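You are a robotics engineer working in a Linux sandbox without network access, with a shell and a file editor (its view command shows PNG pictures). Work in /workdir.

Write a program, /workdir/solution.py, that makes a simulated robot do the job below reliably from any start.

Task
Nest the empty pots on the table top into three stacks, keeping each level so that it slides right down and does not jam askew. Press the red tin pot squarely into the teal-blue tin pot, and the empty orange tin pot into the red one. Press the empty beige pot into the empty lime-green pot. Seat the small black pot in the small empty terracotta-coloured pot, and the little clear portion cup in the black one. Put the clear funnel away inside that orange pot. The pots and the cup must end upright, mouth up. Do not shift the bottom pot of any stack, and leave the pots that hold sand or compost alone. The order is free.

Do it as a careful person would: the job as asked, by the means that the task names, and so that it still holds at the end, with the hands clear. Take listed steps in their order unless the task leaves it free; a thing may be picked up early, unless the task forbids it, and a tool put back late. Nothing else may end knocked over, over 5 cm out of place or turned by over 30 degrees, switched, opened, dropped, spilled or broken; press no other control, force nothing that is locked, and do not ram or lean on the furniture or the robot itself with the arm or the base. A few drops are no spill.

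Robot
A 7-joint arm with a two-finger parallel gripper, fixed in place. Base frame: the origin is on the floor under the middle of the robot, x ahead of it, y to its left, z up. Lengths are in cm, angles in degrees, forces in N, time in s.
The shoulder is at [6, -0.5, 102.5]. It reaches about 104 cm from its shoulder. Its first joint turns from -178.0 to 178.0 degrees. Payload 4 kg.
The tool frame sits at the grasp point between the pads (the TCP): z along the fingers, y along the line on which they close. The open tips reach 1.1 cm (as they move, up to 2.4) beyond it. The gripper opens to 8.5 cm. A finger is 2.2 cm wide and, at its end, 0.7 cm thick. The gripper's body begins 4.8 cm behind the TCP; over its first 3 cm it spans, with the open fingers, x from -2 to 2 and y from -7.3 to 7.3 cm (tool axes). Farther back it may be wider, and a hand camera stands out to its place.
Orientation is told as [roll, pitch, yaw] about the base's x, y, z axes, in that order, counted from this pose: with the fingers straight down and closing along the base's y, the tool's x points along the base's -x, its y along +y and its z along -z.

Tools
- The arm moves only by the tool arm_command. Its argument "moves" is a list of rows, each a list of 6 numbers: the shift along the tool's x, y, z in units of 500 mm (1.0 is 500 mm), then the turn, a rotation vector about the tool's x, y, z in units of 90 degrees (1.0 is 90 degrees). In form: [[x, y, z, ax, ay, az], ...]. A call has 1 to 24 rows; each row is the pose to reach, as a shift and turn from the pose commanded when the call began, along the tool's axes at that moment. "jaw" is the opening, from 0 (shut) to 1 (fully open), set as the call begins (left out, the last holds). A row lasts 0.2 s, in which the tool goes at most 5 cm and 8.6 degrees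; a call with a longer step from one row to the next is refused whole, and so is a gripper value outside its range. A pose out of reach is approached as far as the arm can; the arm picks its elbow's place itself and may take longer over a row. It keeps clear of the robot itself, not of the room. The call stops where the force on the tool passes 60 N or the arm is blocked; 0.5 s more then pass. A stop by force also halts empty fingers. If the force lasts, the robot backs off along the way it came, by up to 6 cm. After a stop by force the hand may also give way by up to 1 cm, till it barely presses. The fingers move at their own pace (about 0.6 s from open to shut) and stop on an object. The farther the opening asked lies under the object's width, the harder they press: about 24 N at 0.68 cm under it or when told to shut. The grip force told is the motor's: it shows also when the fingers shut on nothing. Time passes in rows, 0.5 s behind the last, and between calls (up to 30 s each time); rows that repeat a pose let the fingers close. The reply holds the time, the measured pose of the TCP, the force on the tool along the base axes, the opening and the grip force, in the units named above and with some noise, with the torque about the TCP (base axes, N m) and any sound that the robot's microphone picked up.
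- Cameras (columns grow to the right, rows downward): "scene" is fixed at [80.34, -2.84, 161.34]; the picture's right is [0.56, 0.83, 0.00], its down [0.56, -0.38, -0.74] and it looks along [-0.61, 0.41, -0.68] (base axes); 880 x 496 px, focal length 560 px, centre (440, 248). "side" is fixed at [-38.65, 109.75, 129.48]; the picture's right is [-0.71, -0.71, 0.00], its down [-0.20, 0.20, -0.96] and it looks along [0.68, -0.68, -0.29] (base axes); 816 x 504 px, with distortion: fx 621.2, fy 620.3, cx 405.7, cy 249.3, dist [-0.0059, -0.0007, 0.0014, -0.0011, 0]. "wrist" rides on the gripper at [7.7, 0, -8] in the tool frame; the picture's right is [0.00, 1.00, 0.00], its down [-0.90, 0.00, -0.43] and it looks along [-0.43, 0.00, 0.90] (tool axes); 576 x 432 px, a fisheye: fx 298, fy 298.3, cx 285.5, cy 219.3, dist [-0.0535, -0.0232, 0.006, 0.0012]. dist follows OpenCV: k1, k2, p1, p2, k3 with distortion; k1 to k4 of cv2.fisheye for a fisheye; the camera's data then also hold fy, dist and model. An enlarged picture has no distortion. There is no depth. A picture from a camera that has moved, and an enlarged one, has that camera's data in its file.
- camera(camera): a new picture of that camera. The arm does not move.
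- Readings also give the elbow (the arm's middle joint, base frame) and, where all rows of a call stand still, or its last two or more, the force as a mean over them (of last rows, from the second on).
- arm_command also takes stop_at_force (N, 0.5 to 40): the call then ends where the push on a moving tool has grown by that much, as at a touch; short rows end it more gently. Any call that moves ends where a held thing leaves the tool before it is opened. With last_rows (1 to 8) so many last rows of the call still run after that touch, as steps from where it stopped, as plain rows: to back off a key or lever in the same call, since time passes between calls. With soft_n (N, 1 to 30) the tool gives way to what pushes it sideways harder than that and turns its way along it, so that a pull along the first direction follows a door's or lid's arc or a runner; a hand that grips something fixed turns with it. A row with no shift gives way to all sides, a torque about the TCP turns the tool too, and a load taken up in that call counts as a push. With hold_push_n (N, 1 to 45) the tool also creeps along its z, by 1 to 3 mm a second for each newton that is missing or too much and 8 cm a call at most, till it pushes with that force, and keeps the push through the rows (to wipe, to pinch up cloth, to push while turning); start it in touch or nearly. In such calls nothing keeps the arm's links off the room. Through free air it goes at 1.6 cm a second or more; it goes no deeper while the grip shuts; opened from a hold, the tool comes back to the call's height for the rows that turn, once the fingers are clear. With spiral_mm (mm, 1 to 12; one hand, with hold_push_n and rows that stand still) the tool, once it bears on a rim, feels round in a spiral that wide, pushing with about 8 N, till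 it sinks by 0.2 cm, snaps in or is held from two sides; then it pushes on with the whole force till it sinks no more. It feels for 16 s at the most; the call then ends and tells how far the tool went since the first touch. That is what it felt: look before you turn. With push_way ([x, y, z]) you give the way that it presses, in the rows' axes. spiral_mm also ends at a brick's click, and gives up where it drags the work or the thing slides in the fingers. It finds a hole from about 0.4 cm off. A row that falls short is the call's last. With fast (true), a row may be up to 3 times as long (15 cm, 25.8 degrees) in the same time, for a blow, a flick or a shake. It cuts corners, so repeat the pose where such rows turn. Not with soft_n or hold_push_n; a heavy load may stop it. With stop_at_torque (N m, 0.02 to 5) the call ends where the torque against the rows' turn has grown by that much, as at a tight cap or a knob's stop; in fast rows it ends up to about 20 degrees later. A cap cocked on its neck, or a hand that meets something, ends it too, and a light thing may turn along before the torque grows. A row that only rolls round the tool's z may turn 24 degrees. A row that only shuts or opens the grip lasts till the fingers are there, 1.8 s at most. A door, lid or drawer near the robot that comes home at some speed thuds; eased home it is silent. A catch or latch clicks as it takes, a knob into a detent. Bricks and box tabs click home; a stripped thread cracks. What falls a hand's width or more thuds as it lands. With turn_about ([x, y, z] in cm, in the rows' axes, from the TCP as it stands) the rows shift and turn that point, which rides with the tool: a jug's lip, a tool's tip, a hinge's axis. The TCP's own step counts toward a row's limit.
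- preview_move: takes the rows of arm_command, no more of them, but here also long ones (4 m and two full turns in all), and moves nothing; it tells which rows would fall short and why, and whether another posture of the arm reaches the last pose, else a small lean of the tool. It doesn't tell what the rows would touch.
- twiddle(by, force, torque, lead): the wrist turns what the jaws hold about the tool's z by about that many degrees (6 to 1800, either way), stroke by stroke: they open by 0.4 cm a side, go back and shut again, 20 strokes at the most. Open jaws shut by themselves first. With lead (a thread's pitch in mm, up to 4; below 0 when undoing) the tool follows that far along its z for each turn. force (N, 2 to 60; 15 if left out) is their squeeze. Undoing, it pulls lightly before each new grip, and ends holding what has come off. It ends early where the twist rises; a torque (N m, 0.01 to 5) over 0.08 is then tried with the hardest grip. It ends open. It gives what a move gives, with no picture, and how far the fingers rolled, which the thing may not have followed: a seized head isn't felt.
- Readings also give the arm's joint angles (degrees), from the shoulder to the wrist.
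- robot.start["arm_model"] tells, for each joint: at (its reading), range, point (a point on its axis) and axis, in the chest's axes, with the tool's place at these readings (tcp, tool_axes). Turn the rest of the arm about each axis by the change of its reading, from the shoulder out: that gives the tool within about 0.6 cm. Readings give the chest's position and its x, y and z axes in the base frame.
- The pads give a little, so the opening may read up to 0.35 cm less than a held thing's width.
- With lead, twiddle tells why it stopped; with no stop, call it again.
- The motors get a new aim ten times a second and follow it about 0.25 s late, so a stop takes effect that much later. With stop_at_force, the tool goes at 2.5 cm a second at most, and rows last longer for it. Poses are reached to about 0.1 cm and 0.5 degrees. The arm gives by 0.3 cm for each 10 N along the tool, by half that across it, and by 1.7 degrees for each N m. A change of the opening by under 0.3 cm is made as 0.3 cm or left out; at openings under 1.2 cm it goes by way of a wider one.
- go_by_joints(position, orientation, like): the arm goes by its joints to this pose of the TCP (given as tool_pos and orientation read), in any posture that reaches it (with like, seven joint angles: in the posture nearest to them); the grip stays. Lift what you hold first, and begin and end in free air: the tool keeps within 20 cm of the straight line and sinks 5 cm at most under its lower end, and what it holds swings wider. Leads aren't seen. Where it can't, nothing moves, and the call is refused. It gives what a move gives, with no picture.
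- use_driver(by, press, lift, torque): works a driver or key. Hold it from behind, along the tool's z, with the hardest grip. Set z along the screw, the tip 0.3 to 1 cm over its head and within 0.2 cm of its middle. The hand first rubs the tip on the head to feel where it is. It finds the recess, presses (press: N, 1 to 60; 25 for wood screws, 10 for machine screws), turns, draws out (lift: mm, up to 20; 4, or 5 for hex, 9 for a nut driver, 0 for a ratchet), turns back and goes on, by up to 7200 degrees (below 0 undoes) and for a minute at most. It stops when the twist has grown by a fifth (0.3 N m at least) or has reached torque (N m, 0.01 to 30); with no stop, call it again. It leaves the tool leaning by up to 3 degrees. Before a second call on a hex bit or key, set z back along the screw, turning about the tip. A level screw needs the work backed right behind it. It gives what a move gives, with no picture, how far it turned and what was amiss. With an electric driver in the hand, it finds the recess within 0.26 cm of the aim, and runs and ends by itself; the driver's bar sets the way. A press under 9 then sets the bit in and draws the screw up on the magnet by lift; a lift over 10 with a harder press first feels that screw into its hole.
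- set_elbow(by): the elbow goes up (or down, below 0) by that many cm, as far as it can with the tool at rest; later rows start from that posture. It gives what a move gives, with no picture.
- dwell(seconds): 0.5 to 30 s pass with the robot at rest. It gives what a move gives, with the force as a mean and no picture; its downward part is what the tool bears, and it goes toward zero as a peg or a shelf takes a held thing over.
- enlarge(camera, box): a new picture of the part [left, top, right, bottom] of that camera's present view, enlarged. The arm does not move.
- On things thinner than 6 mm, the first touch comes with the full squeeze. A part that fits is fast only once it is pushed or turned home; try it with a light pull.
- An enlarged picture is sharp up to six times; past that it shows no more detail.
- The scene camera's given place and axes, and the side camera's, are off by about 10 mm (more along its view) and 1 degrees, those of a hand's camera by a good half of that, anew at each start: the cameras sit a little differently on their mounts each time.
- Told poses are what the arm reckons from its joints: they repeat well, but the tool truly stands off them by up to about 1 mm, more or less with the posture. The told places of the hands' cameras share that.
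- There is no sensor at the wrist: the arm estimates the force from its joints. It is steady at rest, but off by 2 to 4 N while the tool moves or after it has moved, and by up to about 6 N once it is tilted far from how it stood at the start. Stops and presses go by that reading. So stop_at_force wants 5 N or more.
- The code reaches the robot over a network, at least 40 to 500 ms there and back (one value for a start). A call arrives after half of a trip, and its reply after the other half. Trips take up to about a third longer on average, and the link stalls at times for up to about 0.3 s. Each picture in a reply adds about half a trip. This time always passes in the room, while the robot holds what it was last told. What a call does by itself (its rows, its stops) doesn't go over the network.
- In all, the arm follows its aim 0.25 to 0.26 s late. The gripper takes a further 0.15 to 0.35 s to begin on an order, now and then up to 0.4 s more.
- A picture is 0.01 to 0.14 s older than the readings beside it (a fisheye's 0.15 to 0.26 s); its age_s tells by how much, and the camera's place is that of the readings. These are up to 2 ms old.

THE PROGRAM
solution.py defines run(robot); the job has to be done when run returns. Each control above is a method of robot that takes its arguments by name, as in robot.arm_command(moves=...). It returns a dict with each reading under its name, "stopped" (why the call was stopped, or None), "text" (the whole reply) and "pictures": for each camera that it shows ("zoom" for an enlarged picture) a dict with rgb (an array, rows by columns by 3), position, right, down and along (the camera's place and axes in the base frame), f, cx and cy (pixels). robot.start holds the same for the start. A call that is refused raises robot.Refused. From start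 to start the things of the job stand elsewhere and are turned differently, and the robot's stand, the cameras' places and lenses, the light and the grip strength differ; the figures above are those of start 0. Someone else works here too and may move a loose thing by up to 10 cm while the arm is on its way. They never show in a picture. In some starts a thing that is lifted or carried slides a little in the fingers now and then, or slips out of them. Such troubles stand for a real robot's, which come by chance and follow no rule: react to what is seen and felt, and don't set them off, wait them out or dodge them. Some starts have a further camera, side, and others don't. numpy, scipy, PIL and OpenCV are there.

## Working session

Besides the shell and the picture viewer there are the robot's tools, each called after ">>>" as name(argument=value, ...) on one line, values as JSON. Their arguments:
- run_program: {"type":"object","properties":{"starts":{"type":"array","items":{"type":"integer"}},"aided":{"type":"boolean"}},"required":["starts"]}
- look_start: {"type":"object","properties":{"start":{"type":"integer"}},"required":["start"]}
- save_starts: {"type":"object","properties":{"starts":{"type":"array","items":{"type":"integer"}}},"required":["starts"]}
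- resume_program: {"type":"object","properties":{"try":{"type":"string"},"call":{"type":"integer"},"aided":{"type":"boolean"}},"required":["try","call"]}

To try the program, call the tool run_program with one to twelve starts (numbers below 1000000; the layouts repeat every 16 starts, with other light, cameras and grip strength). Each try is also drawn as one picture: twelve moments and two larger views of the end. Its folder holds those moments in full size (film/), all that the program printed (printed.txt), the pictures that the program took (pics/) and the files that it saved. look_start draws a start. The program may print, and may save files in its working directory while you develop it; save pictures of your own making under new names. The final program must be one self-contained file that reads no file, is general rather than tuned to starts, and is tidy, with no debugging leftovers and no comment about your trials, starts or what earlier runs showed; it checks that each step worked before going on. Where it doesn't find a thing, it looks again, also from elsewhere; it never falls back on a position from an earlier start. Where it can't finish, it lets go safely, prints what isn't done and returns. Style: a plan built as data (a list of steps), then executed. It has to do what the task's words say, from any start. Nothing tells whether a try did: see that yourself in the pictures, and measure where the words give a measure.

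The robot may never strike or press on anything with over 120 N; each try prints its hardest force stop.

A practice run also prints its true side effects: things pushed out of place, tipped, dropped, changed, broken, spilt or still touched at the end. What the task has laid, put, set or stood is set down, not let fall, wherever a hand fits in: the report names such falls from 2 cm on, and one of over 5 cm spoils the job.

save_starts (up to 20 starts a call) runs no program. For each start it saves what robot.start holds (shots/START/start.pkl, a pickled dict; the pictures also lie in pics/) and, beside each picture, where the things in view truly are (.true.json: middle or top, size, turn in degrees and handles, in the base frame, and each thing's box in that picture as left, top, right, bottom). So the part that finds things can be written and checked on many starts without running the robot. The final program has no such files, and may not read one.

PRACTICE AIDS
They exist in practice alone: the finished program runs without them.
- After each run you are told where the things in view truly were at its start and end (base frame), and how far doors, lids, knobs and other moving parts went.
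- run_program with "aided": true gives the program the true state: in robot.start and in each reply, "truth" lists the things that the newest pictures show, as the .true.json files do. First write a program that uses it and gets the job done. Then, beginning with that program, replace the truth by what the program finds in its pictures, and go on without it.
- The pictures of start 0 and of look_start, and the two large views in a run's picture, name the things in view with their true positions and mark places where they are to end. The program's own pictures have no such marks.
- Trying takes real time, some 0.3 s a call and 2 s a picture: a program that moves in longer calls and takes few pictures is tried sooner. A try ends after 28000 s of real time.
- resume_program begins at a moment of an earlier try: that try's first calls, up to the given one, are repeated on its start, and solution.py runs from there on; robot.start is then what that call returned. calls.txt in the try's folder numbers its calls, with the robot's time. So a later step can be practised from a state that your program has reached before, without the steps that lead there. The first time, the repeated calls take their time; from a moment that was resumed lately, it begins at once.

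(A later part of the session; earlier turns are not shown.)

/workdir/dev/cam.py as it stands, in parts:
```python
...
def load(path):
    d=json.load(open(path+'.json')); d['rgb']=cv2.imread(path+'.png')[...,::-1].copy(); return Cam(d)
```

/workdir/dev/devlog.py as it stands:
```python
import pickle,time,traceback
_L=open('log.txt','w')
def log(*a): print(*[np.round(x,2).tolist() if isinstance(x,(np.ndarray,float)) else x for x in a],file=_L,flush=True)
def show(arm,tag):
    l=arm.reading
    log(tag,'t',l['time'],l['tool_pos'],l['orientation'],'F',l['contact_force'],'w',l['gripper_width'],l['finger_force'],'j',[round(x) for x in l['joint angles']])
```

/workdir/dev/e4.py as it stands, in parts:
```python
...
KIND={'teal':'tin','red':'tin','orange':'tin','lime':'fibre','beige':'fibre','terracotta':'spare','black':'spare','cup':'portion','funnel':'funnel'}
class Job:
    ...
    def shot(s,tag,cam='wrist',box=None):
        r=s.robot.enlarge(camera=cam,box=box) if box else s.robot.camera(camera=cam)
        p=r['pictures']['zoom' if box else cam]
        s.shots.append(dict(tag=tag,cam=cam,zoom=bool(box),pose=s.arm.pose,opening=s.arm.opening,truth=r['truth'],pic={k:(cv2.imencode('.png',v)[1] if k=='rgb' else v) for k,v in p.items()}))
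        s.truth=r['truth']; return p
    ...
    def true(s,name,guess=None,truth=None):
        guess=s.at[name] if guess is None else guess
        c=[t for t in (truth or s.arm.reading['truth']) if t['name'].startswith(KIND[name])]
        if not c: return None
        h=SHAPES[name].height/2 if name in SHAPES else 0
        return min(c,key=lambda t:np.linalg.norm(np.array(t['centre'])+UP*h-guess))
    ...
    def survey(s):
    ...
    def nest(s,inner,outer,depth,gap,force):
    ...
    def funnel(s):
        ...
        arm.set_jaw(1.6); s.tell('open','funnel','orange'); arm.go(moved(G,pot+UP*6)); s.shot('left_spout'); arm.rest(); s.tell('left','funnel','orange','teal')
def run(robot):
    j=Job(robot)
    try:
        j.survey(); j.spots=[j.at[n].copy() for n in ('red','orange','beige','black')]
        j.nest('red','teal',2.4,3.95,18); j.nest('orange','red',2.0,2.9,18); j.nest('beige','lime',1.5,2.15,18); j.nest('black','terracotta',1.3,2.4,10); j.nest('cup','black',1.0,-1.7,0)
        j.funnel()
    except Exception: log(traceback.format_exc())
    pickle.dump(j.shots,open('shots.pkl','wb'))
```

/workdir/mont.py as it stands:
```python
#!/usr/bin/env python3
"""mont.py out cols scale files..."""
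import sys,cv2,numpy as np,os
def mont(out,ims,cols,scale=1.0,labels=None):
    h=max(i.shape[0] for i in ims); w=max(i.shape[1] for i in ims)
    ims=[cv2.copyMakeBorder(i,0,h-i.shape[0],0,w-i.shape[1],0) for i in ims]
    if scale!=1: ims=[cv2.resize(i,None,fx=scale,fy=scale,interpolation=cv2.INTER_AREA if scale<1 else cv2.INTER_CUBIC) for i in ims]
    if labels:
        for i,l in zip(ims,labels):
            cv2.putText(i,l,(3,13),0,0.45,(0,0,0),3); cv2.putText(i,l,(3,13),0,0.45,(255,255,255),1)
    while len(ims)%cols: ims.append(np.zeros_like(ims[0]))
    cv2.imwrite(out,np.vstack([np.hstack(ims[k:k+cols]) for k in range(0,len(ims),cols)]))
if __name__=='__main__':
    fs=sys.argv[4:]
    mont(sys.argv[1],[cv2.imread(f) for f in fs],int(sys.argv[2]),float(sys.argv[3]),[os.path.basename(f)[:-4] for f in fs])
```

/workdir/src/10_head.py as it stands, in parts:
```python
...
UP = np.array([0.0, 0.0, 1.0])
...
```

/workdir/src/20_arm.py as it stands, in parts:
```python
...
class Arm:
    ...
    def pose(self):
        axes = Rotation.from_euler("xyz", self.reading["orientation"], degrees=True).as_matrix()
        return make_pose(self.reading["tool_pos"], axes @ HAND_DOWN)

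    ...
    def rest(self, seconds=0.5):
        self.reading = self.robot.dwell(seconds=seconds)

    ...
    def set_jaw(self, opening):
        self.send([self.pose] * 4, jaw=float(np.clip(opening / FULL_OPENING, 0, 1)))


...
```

View /workdir/runs/005_start0/film.png

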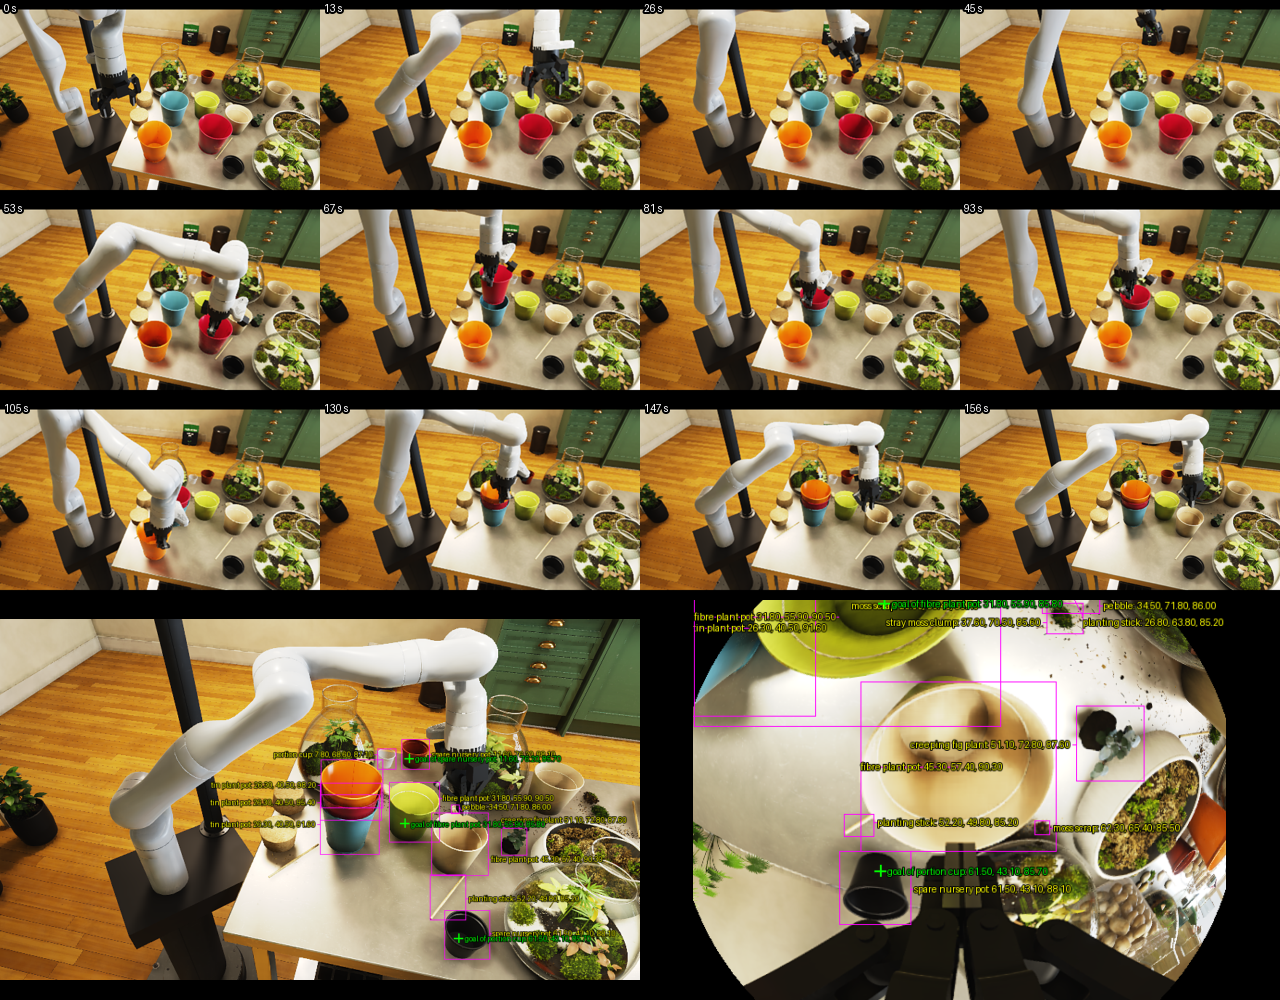

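```bash
cd /workdir; python3 - <<'E'
s=open('dev/e4.py').read()
s=s[:s.index('def run(robot)')]+'''
class Spy:
    def __init__(s,robot): s.r=robot; s.start=robot.start; s.prev=None; s.job=None; s.Refused=robot.Refused
    def __getattr__(s,k): return getattr(s.r,k)
    def arm_command(s,**kw):
        r=s.r.arm_command(**kw)
        pre=r['text'][:r['text'].index('time:')].strip(); post=[k for k in r if 'sound' in k or 'heard' in k]
        if post or (pre and 'changed by as much' not in pre): log('   !!',r['time'],pre[:110],[r[k] for k in post])
        c=[t for t in r['truth'] if any(t['name'].startswith(k) for k in KIND.values())]
        if c and r['gripper_width']<6.5 and (r['finger_force']>1 or s.prev is not None) and kw.get('jaw',0)<0.08 or (c and r['finger_force']>3):
            p=np.array(r['tool_pos']); t=min(c,key=lambda t:np.linalg.norm(np.array(t['centre'])+UP*t['size'][2]/2-p)) if s.prev is None else min(c,key=lambda t:np.linalg.norm(np.array(t['centre'])-p-(Rotation.from_euler('xyz',r['orientation'],degrees=True).as_matrix()@s.prev[0])))
            rel=Rotation.from_euler('xyz',r['orientation'],degrees=True).as_matrix().T@(np.array(t['centre'])-p)
            if s.prev is not None and (np.linalg.norm(rel-s.prev[0])>0.4 or r['finger_force']<0.6*s.prev[1]): log('   SLIDE',r['time'],t['name'],rel-s.prev[0],'tilt',t['tilt'],'foot',t['foot_top_z'][0],'w',r['gripper_width'],r['finger_force'])
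            s.prev=(rel,r['finger_force'])
        else: s.prev=None
        return r
def run(robot):
    j=Job(Spy(robot))
    try:
        j.survey(); j.spots=[j.at[n].copy() for n in ('red','orange','beige','black')]
        for step in (('red','teal',3.0,3.95,18),('orange','red',2.3,2.9,18),('beige','lime',1.8,2.15,18),('black','terracotta',1.8,2.4,10),('cup','black',1.1,-1.7,0),None):
            for k in range(3):
                try:
                    j.nest(*step) if step else j.funnel(); break
                except StepFailed as e:
                    log('FAILED',e); j.shot('failed'); j.shot('scene','scene'); n=step[0] if step else 'funnel'; j.arm.rest(2); t=j.true(n,j.arm.pose[:3,3]); log(t)
                    j.arm.set_jaw(2)
                    if t is None or not step or t['tilt']>10 or t['foot_top_z'][0]>85.5: break
                    j.at[n]=np.array(t['centre'])+UP*t['size'][2]/2
    except Exception: log(traceback.format_exc())
    pickle.dump(j.shots,open('shots.pkl','wb'))
'''
open('dev/e4.py','w').write(s)
E
cat src/10_head.py src/20_arm.py dev/devlog.py dev/e4.py > solution.py
```

```text
(no output)
```

>>> run_program(starts=[0,1,6,15], aided=true)

```text
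start 0: the program ran to its end; ended at 379 s after 210 calls; force stops 0; side effects: spare pot was pushed out of place; picture: runs/006_start0/film.png
truly, at the start (base frame, cm): tin plant pot middle [47.5, 45.4, 91.7], turned -25.0 degrees; tin plant pot middle [26.2, 40.3, 91.6], turned 135.0 degrees; tin plant pot middle [37.5, 22.7, 91.6], turned 44.0 degrees; fibre plant pot middle [46.4, 61.7, 90.3], turned 135.0 degrees; fibre plant pot middle [31.8, 55.9, 90.5], turned 135.0 degrees; spare nursery pot middle [61.5, 43.1, 88.1], turned 135.0 degrees; spare nursery pot middle [11.6, 76.2, 88.1], turned -43.0 degrees; portion cup middle [7.8, 68.6, 87.1], turned 135.0 degrees; funnel middle [20.9, 61.8, 86.6], turned 100.0 degrees; planting stick middle [25.3, 26.2, 85.2], turned 99.0 degrees; cork stopper middle [17.8, 26.2, 87.2], turned -175.0 degrees
truly, at the end (base frame, cm): tin plant pot middle [26.3, 40.2, 95.4], turned -22.0 degrees; tin plant pot middle [26.2, 40.2, 91.6], turned 135.0 degrees; tin plant pot middle [26.3, 40.2, 98.1], turned 47.0 degrees; fibre plant pot middle [31.9, 56.0, 93.2], turned 91.0 degrees; fibre plant pot middle [31.8, 56.0, 90.5], turned 135.0 degrees; spare nursery pot middle [13.5, 70.2, 90.5], turned 144.0 degrees; spare nursery pot middle [13.5, 70.1, 88.1], turned -36.0 degrees; portion cup middle [13.9, 69.7, 89.9], turned 86.0 degrees; funnel middle [21.7, 61.5, 86.6], turned 100.0 degrees; pebble middle [12.5, 52.3, 90.9], turned -57.0 degrees; cork stopper middle [17.8, 26.2, 87.2], turned -175.0 degrees; planting stick middle [25.3, 26.2, 85.2], turned 99.0 degrees; cork stopper middle [7.3, 35.0, 87.2], turned 135.0 degrees; terrarium middle [4.3, 52.5, 98.5], turned 135.0 degrees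; pebble middle [17.7, 60.7, 85.9], turned 173.0 degrees; pebble middle [3.3, 55.1, 91.0], turned -176.0 degrees

start 1: the program ran to its end; ended at 285 s after 195 calls; force stops 0; side effects: none; picture: runs/006_start1/film.png
truly, at the start (base frame, cm): tin plant pot middle [47.5, 38.4, 91.7], turned -25.0 degrees; tin plant pot middle [26.2, 33.2, 91.6], turned 135.0 degrees; tin plant pot middle [37.2, 21.2, 91.6], turned -132.0 degrees; fibre plant pot middle [46.4, 54.7, 90.3], turned 135.0 degrees; fibre plant pot middle [31.8, 48.8, 90.5], turned 135.0 degrees; spare nursery pot middle [61.9, 32.0, 88.1], turned -69.0 degrees; spare nursery pot middle [14.8, 67.2, 88.1], turned 135.0 degrees; portion cup middle [7.8, 61.5, 87.1], turned 135.0 degrees; funnel middle [20.9, 54.7, 86.6], turned 100.0 degrees; planting stick middle [25.3, 19.1, 85.2], turned 99.0 degrees; cork stopper middle [17.8, 19.1, 87.2], turned -175.0 degrees; planting stick middle [52.2, 42.7, 85.2], turned 105.0 degrees; pebble middle [12.5, 45.2, 90.9], turned -57.0 degrees; cork stopper middle [7.3, 27.9, 87.2], turned 135.0 degrees
truly, at the end (base frame, cm): tin plant pot middle [26.2, 33.3, 95.4], turned -26.0 degrees; tin plant pot middle [26.2, 33.3, 91.6], turned 135.0 degrees; tin plant pot middle [26.2, 33.3, 97.8], turned -131.0 degrees; fibre plant pot middle [31.8, 48.9, 92.9], turned 165.0 degrees; fibre plant pot middle [31.8, 48.9, 90.5], turned 136.0 degrees; spare nursery pot middle [15.4, 67.5, 90.4], turned -67.0 degrees; spare nursery pot middle [15.4, 67.5, 88.1], turned 136.0 degrees; portion cup middle [14.9, 67.2, 89.8], turned -165.0 degrees; funnel middle [22.6, 53.5, 86.6], turned 101.0 degrees; pebble middle [17.7, 53.6,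 85.9], turned 173.0 degrees; planting stick middle [28.0, 56.5, 85.2], turned 84.0 degrees; moss scrap middle [29.3, 59.2, 85.4], turned -148.0 degrees; pebble middle [12.5, 45.2, 90.9], turned -57.0 degrees; pebble middle [34.5, 64.8, 86.0], turned -116.0 degrees; pebble middle [30.3, 70.4, 91.0], turned -157.0 degrees; pebble middle [3.3, 48.0, 91.0], turned -176.0 degrees

start 6: the program ran to its end; ended at 327 s after 205 calls; force stops 0; side effects: spare pot was pushed out of place; picture: runs/006_start6/film.png
truly, at the start (base frame, cm): tin plant pot middle [51.0, 34.8, 91.7], turned -25.0 degrees; tin plant pot middle [29.7, 29.7, 91.6], turned 135.0 degrees; tin plant pot middle [43.8, 13.0, 91.6], turned 49.0 degrees; fibre plant pot middle [49.9, 51.1, 90.3], turned 135.0 degrees; fibre plant pot middle [35.4, 45.3, 90.5], turned 135.0 degrees; spare nursery pot middle [65.1, 32.5, 88.1], turned 135.0 degrees; spare nursery pot middle [18.4, 63.6, 88.1], turned 135.0 degrees; portion cup middle [11.3, 58.0, 87.1], turned 135.0 degrees; funnel middle [24.4, 51.2, 86.6], turned 100.0 degrees; pebble middle [6.9, 44.4, 91.0], turned -176.0 degrees; terrarium middle [7.9, 41.9, 98.5], turned 135.0 degrees; pebble middle [16.0, 41.7, 90.9], turned -57.0 degrees; cork stopper middle [10.8, 24.4, 87.2], turned 135.0 degrees; pebble middle [21.3, 50.1, 85.9], turned 173.0 degrees; cork stopper middle [21.3, 15.6, 87.2], turned -175.0 degrees
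truly, at the end (base frame, cm): tin plant pot middle [29.7, 29.6, 95.4], turned -20.0 degrees; tin plant pot middle [29.7, 29.6, 91.6], turned 135.0 degrees; tin plant pot middle [29.7, 29.6, 98.1], turned 49.0 degrees; fibre plant pot middle [35.4, 45.3, 93.0], turned 167.0 degrees; fibre plant pot middle [35.4, 45.3, 90.5], turned 137.0 degrees; spare nursery pot middle [12.0, 64.1, 90.4], turned 132.0 degrees; spare nursery pot middle [12.1, 64.1, 88.1], turned 133.0 degrees; portion cup middle [11.4, 64.2, 89.8], turned -169.0 degrees; funnel middle [25.1, 51.0, 86.6], turned 99.0 degrees; pebble middle [16.0, 41.7, 90.9], turned -57.0 degrees; cork stopper middle [21.3, 15.6, 87.2], turned -175.0 degrees; planting stick middle [28.9, 15.6, 85.2], turned 99.0 degrees; cork stopper middle [10.8, 24.4, 87.2], turned 135.0 degrees; terrarium middle [7.9, 41.9, 98.5], turned 135.0 degrees; pebble middle [21.3, 50.1, 85.9], turned 173.0 degrees; pebble middle [6.9, 44.4, 91.0], turned -176.0 degrees

start 15: the program ran to its end; ended at 370 s after 206 calls; force stops 0; side effects: none; picture: runs/006_start15/film.png
truly, at the start (base frame, cm): tin plant pot middle [60.7, -1.4, 91.7], turned -70.0 degrees; tin plant pot middle [42.0, 10.0, 91.6], turned 90.0 degrees; tin plant pot middle [39.3, -10.3, 91.6], turned 105.0 degrees; fibre plant pot middle [71.4, 10.9, 90.3], turned 90.0 degrees; fibre plant pot middle [57.0, 17.0, 90.5], turned 90.0 degrees; spare nursery pot middle [64.1, -15.9, 88.1], turned 98.0 degrees; spare nursery pot middle [58.0, 42.0, 88.1], turned 90.0 degrees; portion cup middle [49.0, 43.0, 87.1], turned 90.0 degrees; funnel middle [53.5, 28.9, 86.6], turned 55.0 degrees; planting stick middle [31.4, 0.6, 85.2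], turned 54.0 degrees; cork stopper middle [26.1, 6.0, 87.2], turned 140.0 degrees
truly, at the end (base frame, cm): tin plant pot middle [42.0, 9.9, 95.4], turned -72.0 degrees; tin plant pot middle [42.0, 9.9, 91.6], turned 89.0 degrees; tin plant pot middle [42.0, 9.9, 98.1], turned 101.0 degrees; fibre plant pot middle [57.0, 17.1, 92.9], turned 137.0 degrees; fibre plant pot middle [57.0, 17.0, 90.5], turned 89.0 degrees; spare nursery pot middle [58.7, 42.0, 90.4], turned 101.0 degrees; spare nursery pot middle [58.7, 42.0, 88.1], turned 94.0 degrees; portion cup middle [58.1, 42.2, 89.8], turned 154.0 degrees; funnel middle [53.7, 27.8, 86.6], turned 56.0 degrees; pebble middle [40.8, 28.2, 90.9], turned -102.0 degrees; cork stopper middle [26.1, 6.0, 87.2], turned 140.0 degrees; planting stick middle [31.4, 0.6, 85.2], turned 54.0 degrees; cork stopper middle [24.9, 19.6, 87.2], turned 90.0 degrees; terrarium middle [35.2, 34.1, 98.5], turned 90.0 degrees; pebble middle [50.4, 30.4, 85.9], turned 128.0 degrees; pebble middle [36.3, 36.6, 91.0], turned 139.0 degrees
```

```bash
cd /workdir; for d in $(ls -d runs/* | tail -4); do echo "#### $d"; grep -E "SLIDE|!!|FAILED|MOVED|LOST|==|Error|not seen|name" $d/log.txt | cut -c1-200; done
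```

```text
#### runs/006_start0
== nest red teal
== nest orange red
== nest beige lime
== nest black terracotta
== nest cup black
   MOVED cup [7.8, 68.6, 89.2] [13.7, 66.4, 89.2] 0
   MOVED cup [11.26, 77.19, 92.11] [10.8, 75.8, 95.9] 1
== funnel
   MOVED funnel [47.5, 47.56, 90.0] [20.9, 61.8, 86.6] 71
   SLIDE 350.6 funnel [-0.18, 0.2, -8.45] tilt 71 foot 81.6 w 0.0 19.2
   SLIDE 356.5 tin plant pot [-2.01, 0.31, -6.85] tilt 1 foot 91.4 w 0.0 20.0
   SLIDE 357.8 tin plant pot [2.7, -0.69, -0.43] tilt 0 foot 88.6 w 0.0 19.1
   SLIDE 365.2 tin plant pot [0.01, -0.17, 3.36] tilt 0 foot 85.0 w 0.0 19.6
   SLIDE 370.8 tin plant pot [0.13, 0.06, 7.1] tilt 0 foot 85.0 w 0.0 19.6
   SLIDE 372.5 tin plant pot [-0.12, -0.05, 1.3] tilt 0 foot 85.0 w 0.0 18.8
#### runs/006_start1
== nest red teal
   MOVED red [47.5, 38.4, 98.4] [41.2, 36.3, 98.4] 0
== nest orange red
== nest beige lime
== nest black terracotta
== nest cup black
   MOVED cup [15.53, 67.75, 94.08] [14.9, 67.2, 91.9] 0
== funnel
   MOVED funnel [47.47, 40.61, 90.06] [20.8, 54.5, 86.6] 71
   SLIDE 279.8 funnel [-1.0, 1.14, 1.5] tilt 71 foot 81.7 w 3.08 0.0
FAILED the arm fell short of its aim
{'name': 'funnel', 'centre': [22.6, 53.5, 86.6], 'size': [6.0, 6.0, 8.0], 'yaw': 101.0, 'tilt': 71, 'foot_top_z': [81.6, 91.6]}
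#### runs/006_start15
== nest red teal
   SLIDE 60.4 tin plant pot [0.08, -0.01, -0.57] tilt 2 foot 91.2 w 0.29 35.2
== nest orange red
   SLIDE 109.4 tin plant pot [0.04, 0.06, -0.51] tilt 1 foot 102.9 w 0.29 35.4
== nest beige lime
== nest black terracotta
== nest cup black
   MOVED cup [59.0, 41.97, 94.17] [58.1, 42.2, 91.9] 0
== funnel
   MOVED funnel [62.25, 0.07, 90.14] [53.3, 28.9, 86.6] 71
   SLIDE 332.1 funnel [-0.93, 0.36, 1.8] tilt 71 foot 81.6 w 3.16 0.1
   SLIDE 334.6 funnel [0.08, 0.21, -0.73] tilt 71 foot 81.6 w 3.07 0.0
   SLIDE 340.5 funnel [0.06, 0.03, -7.95] tilt 71 foot 81.6 w 0.0 32.4
   SLIDE 346.6 tin plant pot [0.74, -0.77, -8.58] tilt 0 foot 91.4 w 0.0 31.5
   SLIDE 348.0 tin plant pot [0.25, 0.03, 1.28] tilt 0 foot 88.7 w 0.0 31.9
   SLIDE 355.4 tin plant pot [0.02, -0.09, 3.35] tilt 0 foot 85.0 w 0.0 32.3
   SLIDE 361.1 tin plant pot [-0.12, 0.07, 7.12] tilt 0 foot 85.0 w 0.0 32.0
   SLIDE 362.7 tin plant pot [-0.17, -0.11, 1.18] tilt 0 foot 85.0 w 0.0 32.2
#### runs/006_start6
== nest red teal
== nest orange red
   SLIDE 106.7 tin plant pot [0.03, -0.05, -0.61] tilt 1 foot 92.9 w 0.29 18.3
   SLIDE 113.1 tin plant pot [0.11, -0.14, 0.51] tilt 1 foot 91.3 w 0.31 18.8
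== nest beige lime
== nest black terracotta
== nest cup black
   MOVED cup [19.36, 63.65, 92.18] [18.4, 63.8, 96.1] 1
== funnel
   MOVED funnel [51.05, 36.99, 90.0] [24.4, 51.1, 86.6] 71
   SLIDE 300.6 funnel [-0.03, 0.16, -8.31] tilt 71 foot 81.6 w 0.0 16.4
   SLIDE 306.2 tin plant pot [0.5, -0.29, -6.68] tilt 1 foot 91.4 w 0.0 16.7
   SLIDE 307.2 tin plant pot [0.1, -0.05, -0.55] tilt 1 foot 88.6 w 0.0 16.8
   SLIDE 314.0 tin plant pot [0.04, -0.02, 3.34] tilt 0 foot 85.0 w 0.0 17.0
   SLIDE 319.4 tin plant pot [-0.12, 0.06, 7.06] tilt 0 foot 85.0 w 0.0 16.9
   SLIDE 320.9 tin plant pot [0.03, -0.09, 1.26] tilt 0 foot 85.0 w 0.0 16.4
```

```bash
cd /workdir; sed -n '/== nest cup/,$p' runs/006_start0/log.txt | head -36 | cut -c1-215; echo; sed -n '/== nest cup/,/== funnel/p' runs/006_start15/log.txt | cut -c1-215|tail -12; grep -E "press|dn" runs/006_start0/log.txt | sed -n 5,6p | cut -c1-200
```

```text
== nest cup black
  choice [7.65, 15.0, 300.0, 1.0, 12.0, 4.18, 4.44] 15 0.2
   MOVED cup [7.8, 68.6, 89.2] [13.7, 66.4, 89.2] 0
  hover t 249.2 [17.2, 65.96, 94.62] [-9.1, 11.6, -77.1] F [0.7, -0.7, 1.7] w 1.99 0.1 j [65, 53, -25, 48, 7, 75, 23]
  shut   t=253.3 z=90.66 F=[2.0, 0.4, -0.5] w=0.63/23.2 cup [13.8, 66.3, 87.2] y139.0 t2 [84.9, 89.5]
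  lift2  t=255.1 z=92.65 F=[1.5, -1.3, -0.2] w=0.63/23.3 cup [13.8, 66.3, 89.2] y139.0 t2 [86.9, 91.4]
  lift7  t=256.9 z=97.63 F=[1.3, 0.0, -1.1] w=0.63/22.9 cup [13.9, 66.3, 94.1] y139.0 t2 [91.9, 96.4]
  over t 264.5 [12.51, 73.81, 100.63] [-9.6, 11.9, -152.1] F [1.2, -1.2, -0.7] w 0.63 22.8 j [86, 57, -3, 23, 7, 86, -58]
  over   t=264.5 z=100.63 F=[1.2, -1.2, -0.7] w=0.63/22.8 cup [11.6, 76.2, 97.2] y64.0 t2 [94.9, 99.4] black [11.6, 76.4, 90.4] y134.0 t1 [87.2, 93.7]
  in1    t=268.9 z=95.64 F=[1.6, 0.4, 2.0] w=0.63/22.6 cup [11.6, 76.5, 92.2] y64.0 t2 [89.9, 94.4] black [11.6, 76.4, 90.4] y134.0 t1 [87.2, 93.7]
  off    t=270.5 z=95.56 F=[2.1, -2.9, -1.0] w=0.63/23.9 cup [11.2, 77.1, 92.1] y64.0 t2 [89.8, 94.3] black [11.6, 76.4, 90.4] y134.0 t1 [87.2, 93.7]
  h1.4 False t=272.7 z=94.62 F=[3.0, 0.0, 0.4] w=0.63/23.1 cup [11.2, 77.1, 91.1] y64.0 t2 [88.9, 93.4] black [11.6, 76.4, 90.4] y134.0 t1 [87.2, 93.7] terracotta [11.7, 76.5, 88.1] y-45.0 t0 [85.0, 91.2]
  h1.1 False t=273.9 z=94.37 F=[0.9, -1.1, 0.5] w=0.63/22.7 cup [11.2, 77.1, 90.9] y64.0 t2 [88.6, 93.1] black [11.6, 76.5, 90.4] y134.0 t1 [87.2, 93.7] terracotta [11.6, 76.5, 88.1] y-45.0 t0 [85.0, 91.2]
  h0.8 False t=275.3 z=94.09 F=[1.4, -2.3, -0.2] w=0.63/23.3 cup [11.3, 77.1, 90.6] y64.0 t2 [88.4, 92.8] black [11.6, 76.5, 90.4] y134.0 t1 [87.2, 93.7] terracotta [11.6, 76.5, 88.1] y-45.0 t0 [85.0, 91.2]
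  h0.5 False t=276.6 z=93.68 F=[2.0, -2.8, -0.8] w=0.63/23.2 cup [11.2, 77.0, 90.2] y64.0 t2 [88.0, 92.5] black [11.6, 76.5, 90.5] y135.0 t2 [87.2, 93.8] terracotta [11.6, 76.5, 88.2] y-44.0 t1 [85.0, 91.3]
  h0.2 False t=277.8 z=93.56 F=[1.2, -2.1, 0.6] w=0.63/23.0 cup [11.2, 77.0, 90.1] y64.0 t1 [87.9, 92.3] black [11.6, 76.5, 90.4] y134.0 t2 [87.2, 93.7] terracotta [11.6, 76.5, 88.1] y-45.0 t0 [85.0, 91.3]
  open   t=279.8 z=93.47 F=[1.5, -1.4, 0.6] w=1.01/0.2 cup [11.2, 76.8, 90.1] y68.0 t4 [87.7, 92.4] black [11.5, 76.2, 90.5] y137.0 t4 [87.1, 94.0]
  left   t=281.4 z=97.37 F=[2.9, -0.8, -2.6] w=1.01/0.1 cup [10.8, 75.8, 93.8] y68.0 t1 [91.6, 96.0] black [11.1, 75.3, 92.0] y-42.0 t0 [88.8, 95.1]
   MOVED cup [11.26, 77.19, 92.11] [10.8, 75.8, 95.9] 1
== funnel
  margins [1.19, 2.03] [5.19, 2.52]
  hover t 297.2 [21.39, 61.58, 95.4] [0.3, -20.1, -28.9] F [-0.9, -0.8, 0.8] w 7.56 0.1 j [80, 58, -17, 34, 32, 98, 63]
  at     t=299.2 z=88.89 F=[1.5, -0.4, -0.6] w=7.56/0.2 funnel [20.9, 61.8, 86.6] y100.0 t71 [81.6, 91.6]
  shut   t=301.6 z=88.85 F=[2.6, -0.8, 1.0] w=5.65/0.1 funnel [20.9, 61.7, 86.6] y100.0 t71 [81.6, 91.6]
  grip t 301.6 [23.44, 60.39, 88.85] [-0.3, -20.1, -29.2] F [2.6, -0.8, 1.0] w 5.65 0.1 j [77, 59, -17, 45, 32, 88, 59]
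  lift   t=303.8 z=96.98 F=[0.6, -0.1, -1.4] w=5.67/0.0 funnel [20.9, 61.8, 86.6] y99.0 t71 [81.6, 91.6]
  stand 5.73 90 [47.5, 45.4, 98.4] [5.7, 5.7, 5.7, 5.7, 5.7, 5.7, 5.7, 5.7, 5.7, 5.7, 5.7, 5.5] 56.0 [1.19]
  over   t=319.7 z=96.65 F=[0.3, -1.7, -1.2] w=5.65/0.0 funnel [20.9, 61.8, 86.6] y99.0 t71 [81.6, 91.6]
  over t 319.7 [47.47, 44.72, 96.65] [0.5, 55.9, -89.7] F [0.3, -1.7, -1.2] w 5.65 0.0 j [13, 36, -17, 102, -74, 41, 123]
  dn0    t=324.1 z=87.7 F=[1.7, -1.5, -1.8] w=5.65/0.1 funnel [20.9, 61.8, 86.6] y99.0 t71 [81.6, 91.6]
  open   t=327.8 z=87.71 F=[1.8, -1.5, -2.0] w=7.69/0.1 funnel [20.9, 61.8, 86.6] y99.0 t71 [81.6, 91.6]
  left   t=330.1 z=91.62 F=[2.8, -0.9, -1.8] w=7.64/0.1 funnel [20.9, 61.8, 86.6] y99.0 t71 [81.6, 91.6]
   MOVED funnel [47.5, 47.56, 90.0] [20.9, 61.8, 86.6] 71
  spout 10.35 285
  shut   t=348.4 z=91.01 F=[1.7, -0.7, -1.0] w=0.0/19.9 funnel [21.7, 61.5, 86.6] y100.0 t71 [81.6, 91.6]
   SLIDE 350.6 funnel [-0.18, 0.2, -8.45] tilt 71 foot 81.6 w 0.0 19.2

  shut   t=248.1 z=90.5 F=[0.1, 0.6, -0.5] w=0.55/37.5 cup [48.9, 43.2, 87.1] y90.0 t1 [85.0, 89.3]
  lift2  t=250.1 z=92.54 F=[0.2, -0.4, -0.9] w=0.55/38.4 cup [49.0, 43.2, 89.2] y90.0 t1 [87.0, 91.4]
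  lift7  t=253.2 z=97.51 F=[1.1, 0.0, -1.7] w=0.55/38.7 cup [48.9, 43.3, 94.2] y91.0 t0 [92.0, 96.3]
  over t 259.8 [55.52, 42.77, 100.55] [9.1, -0.2, -105.4] F [0.4, -0.8, -0.9] w 0.55 38.6 j [44, 49, -3, 40, 10, 87, 29]
  over   t=259.8 z=100.55 F=[0.4, -0.8, -0.9] w=0.55/38.6 cup [57.9, 42.1, 97.2] y150.0 t1 [95.0, 99.3] black [58.1, 42.1, 90.4] y99.0 t0 [87.3, 93.6]
  in0    t=264.0 z=95.49 F=[-0.7, -0.6, 2.5] w=0.55/38.7 cup [58.1, 42.2, 92.1] y150.0 t0 [90.0, 94.3] black [58.1, 42.2, 90.4] y99.0 t0 [87.3, 93.6]
  off    t=265.7 z=95.46 F=[-0.1, -1.1, 1.3] w=0.55/38.2 cup [58.8, 42.0, 92.1] y150.0 t0 [90.0, 94.2] black [58.9, 41.9, 90.4] y99.0 t1 [87.2, 93.6]
  h1.4 True t=267.6 z=95.49 F=[1.3, -1.1, -1.2] w=0.55/38.3 cup [58.8, 42.0, 92.1] y150.0 t0 [90.0, 94.2] black [58.9, 41.9, 90.4] y99.0 t0 [87.3, 93.6] terracotta [58.9, 41.9, 88.1] y91.0 t0 [85.0, 91.3]
  open   t=269.8 z=95.49 F=[0.7, -1.3, 1.5] w=0.99/0.0 cup [58.2, 42.1, 89.9] y152.0 t2 [87.7, 92.1] black [58.8, 41.9, 90.5] y99.0 t2 [87.2, 93.8]
  left   t=271.4 z=99.47 F=[1.5, 0.4, -0.8] w=0.99/0.1 cup [58.1, 42.2, 89.8] y154.0 t0 [87.7, 92.0] black [58.7, 42.0, 90.4] y101.0 t0 [87.3, 93.6]
   MOVED cup [59.0, 41.97, 94.17] [58.1, 42.2, 91.9] 0
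== funnel
  dn1    t=173.9 z=99.35 F=[1.1, 0.3, 0.6] w=0.4/20.3 beige [31.8, 56.0, 93.3] y91.0 t1 [87.9, 98.6] lime [31.8, 56.0, 90.5] y135.0 t0 [85.0, 96.1]
  press  t=176.6 z=99.16 F=[-0.8, -1.6, 16.8] w=0.4/20.8 beige [31.9, 56.0, 93.2] y91.0 t1 [87.8, 98.6] lime [31.9, 56.0, 90.5] y135.0 t0 [85.0, 96.0]
```

```bash
cd /workdir; cat > dev/sh.py <<'E'
import pickle,cv2,numpy as np,sys
sys.path.insert(0,'/workdir')
from mont import mont
def shots(d):
    S=pickle.load(open(d+'/shots.pkl','rb'))
    for s in S: s['pic']['rgb']=cv2.imdecode(s['pic']['rgb'],1)
    return S
def get(S,tag,k=0): return [s for s in S if s['tag']==tag][k]
def bgr(s): return s['pic']['rgb'][...,::-1].copy()
E
python3 - <<'E'
import sys; sys.path.insert(0,'dev')
from sh import *
A=[shots(f'runs/006_start{k}') for k in (0,1,6,15)]
mont('v/a.png',[bgr(get(S,t)) for t in ('hover_funnel','straddle_funnel') for S in A],4,0.8)
mont('v/b.png',[bgr(get(S,t)) for t in ('tile3','tile4','tile5') for S in A],4,0.75)
E
```

```text
(no output)
```

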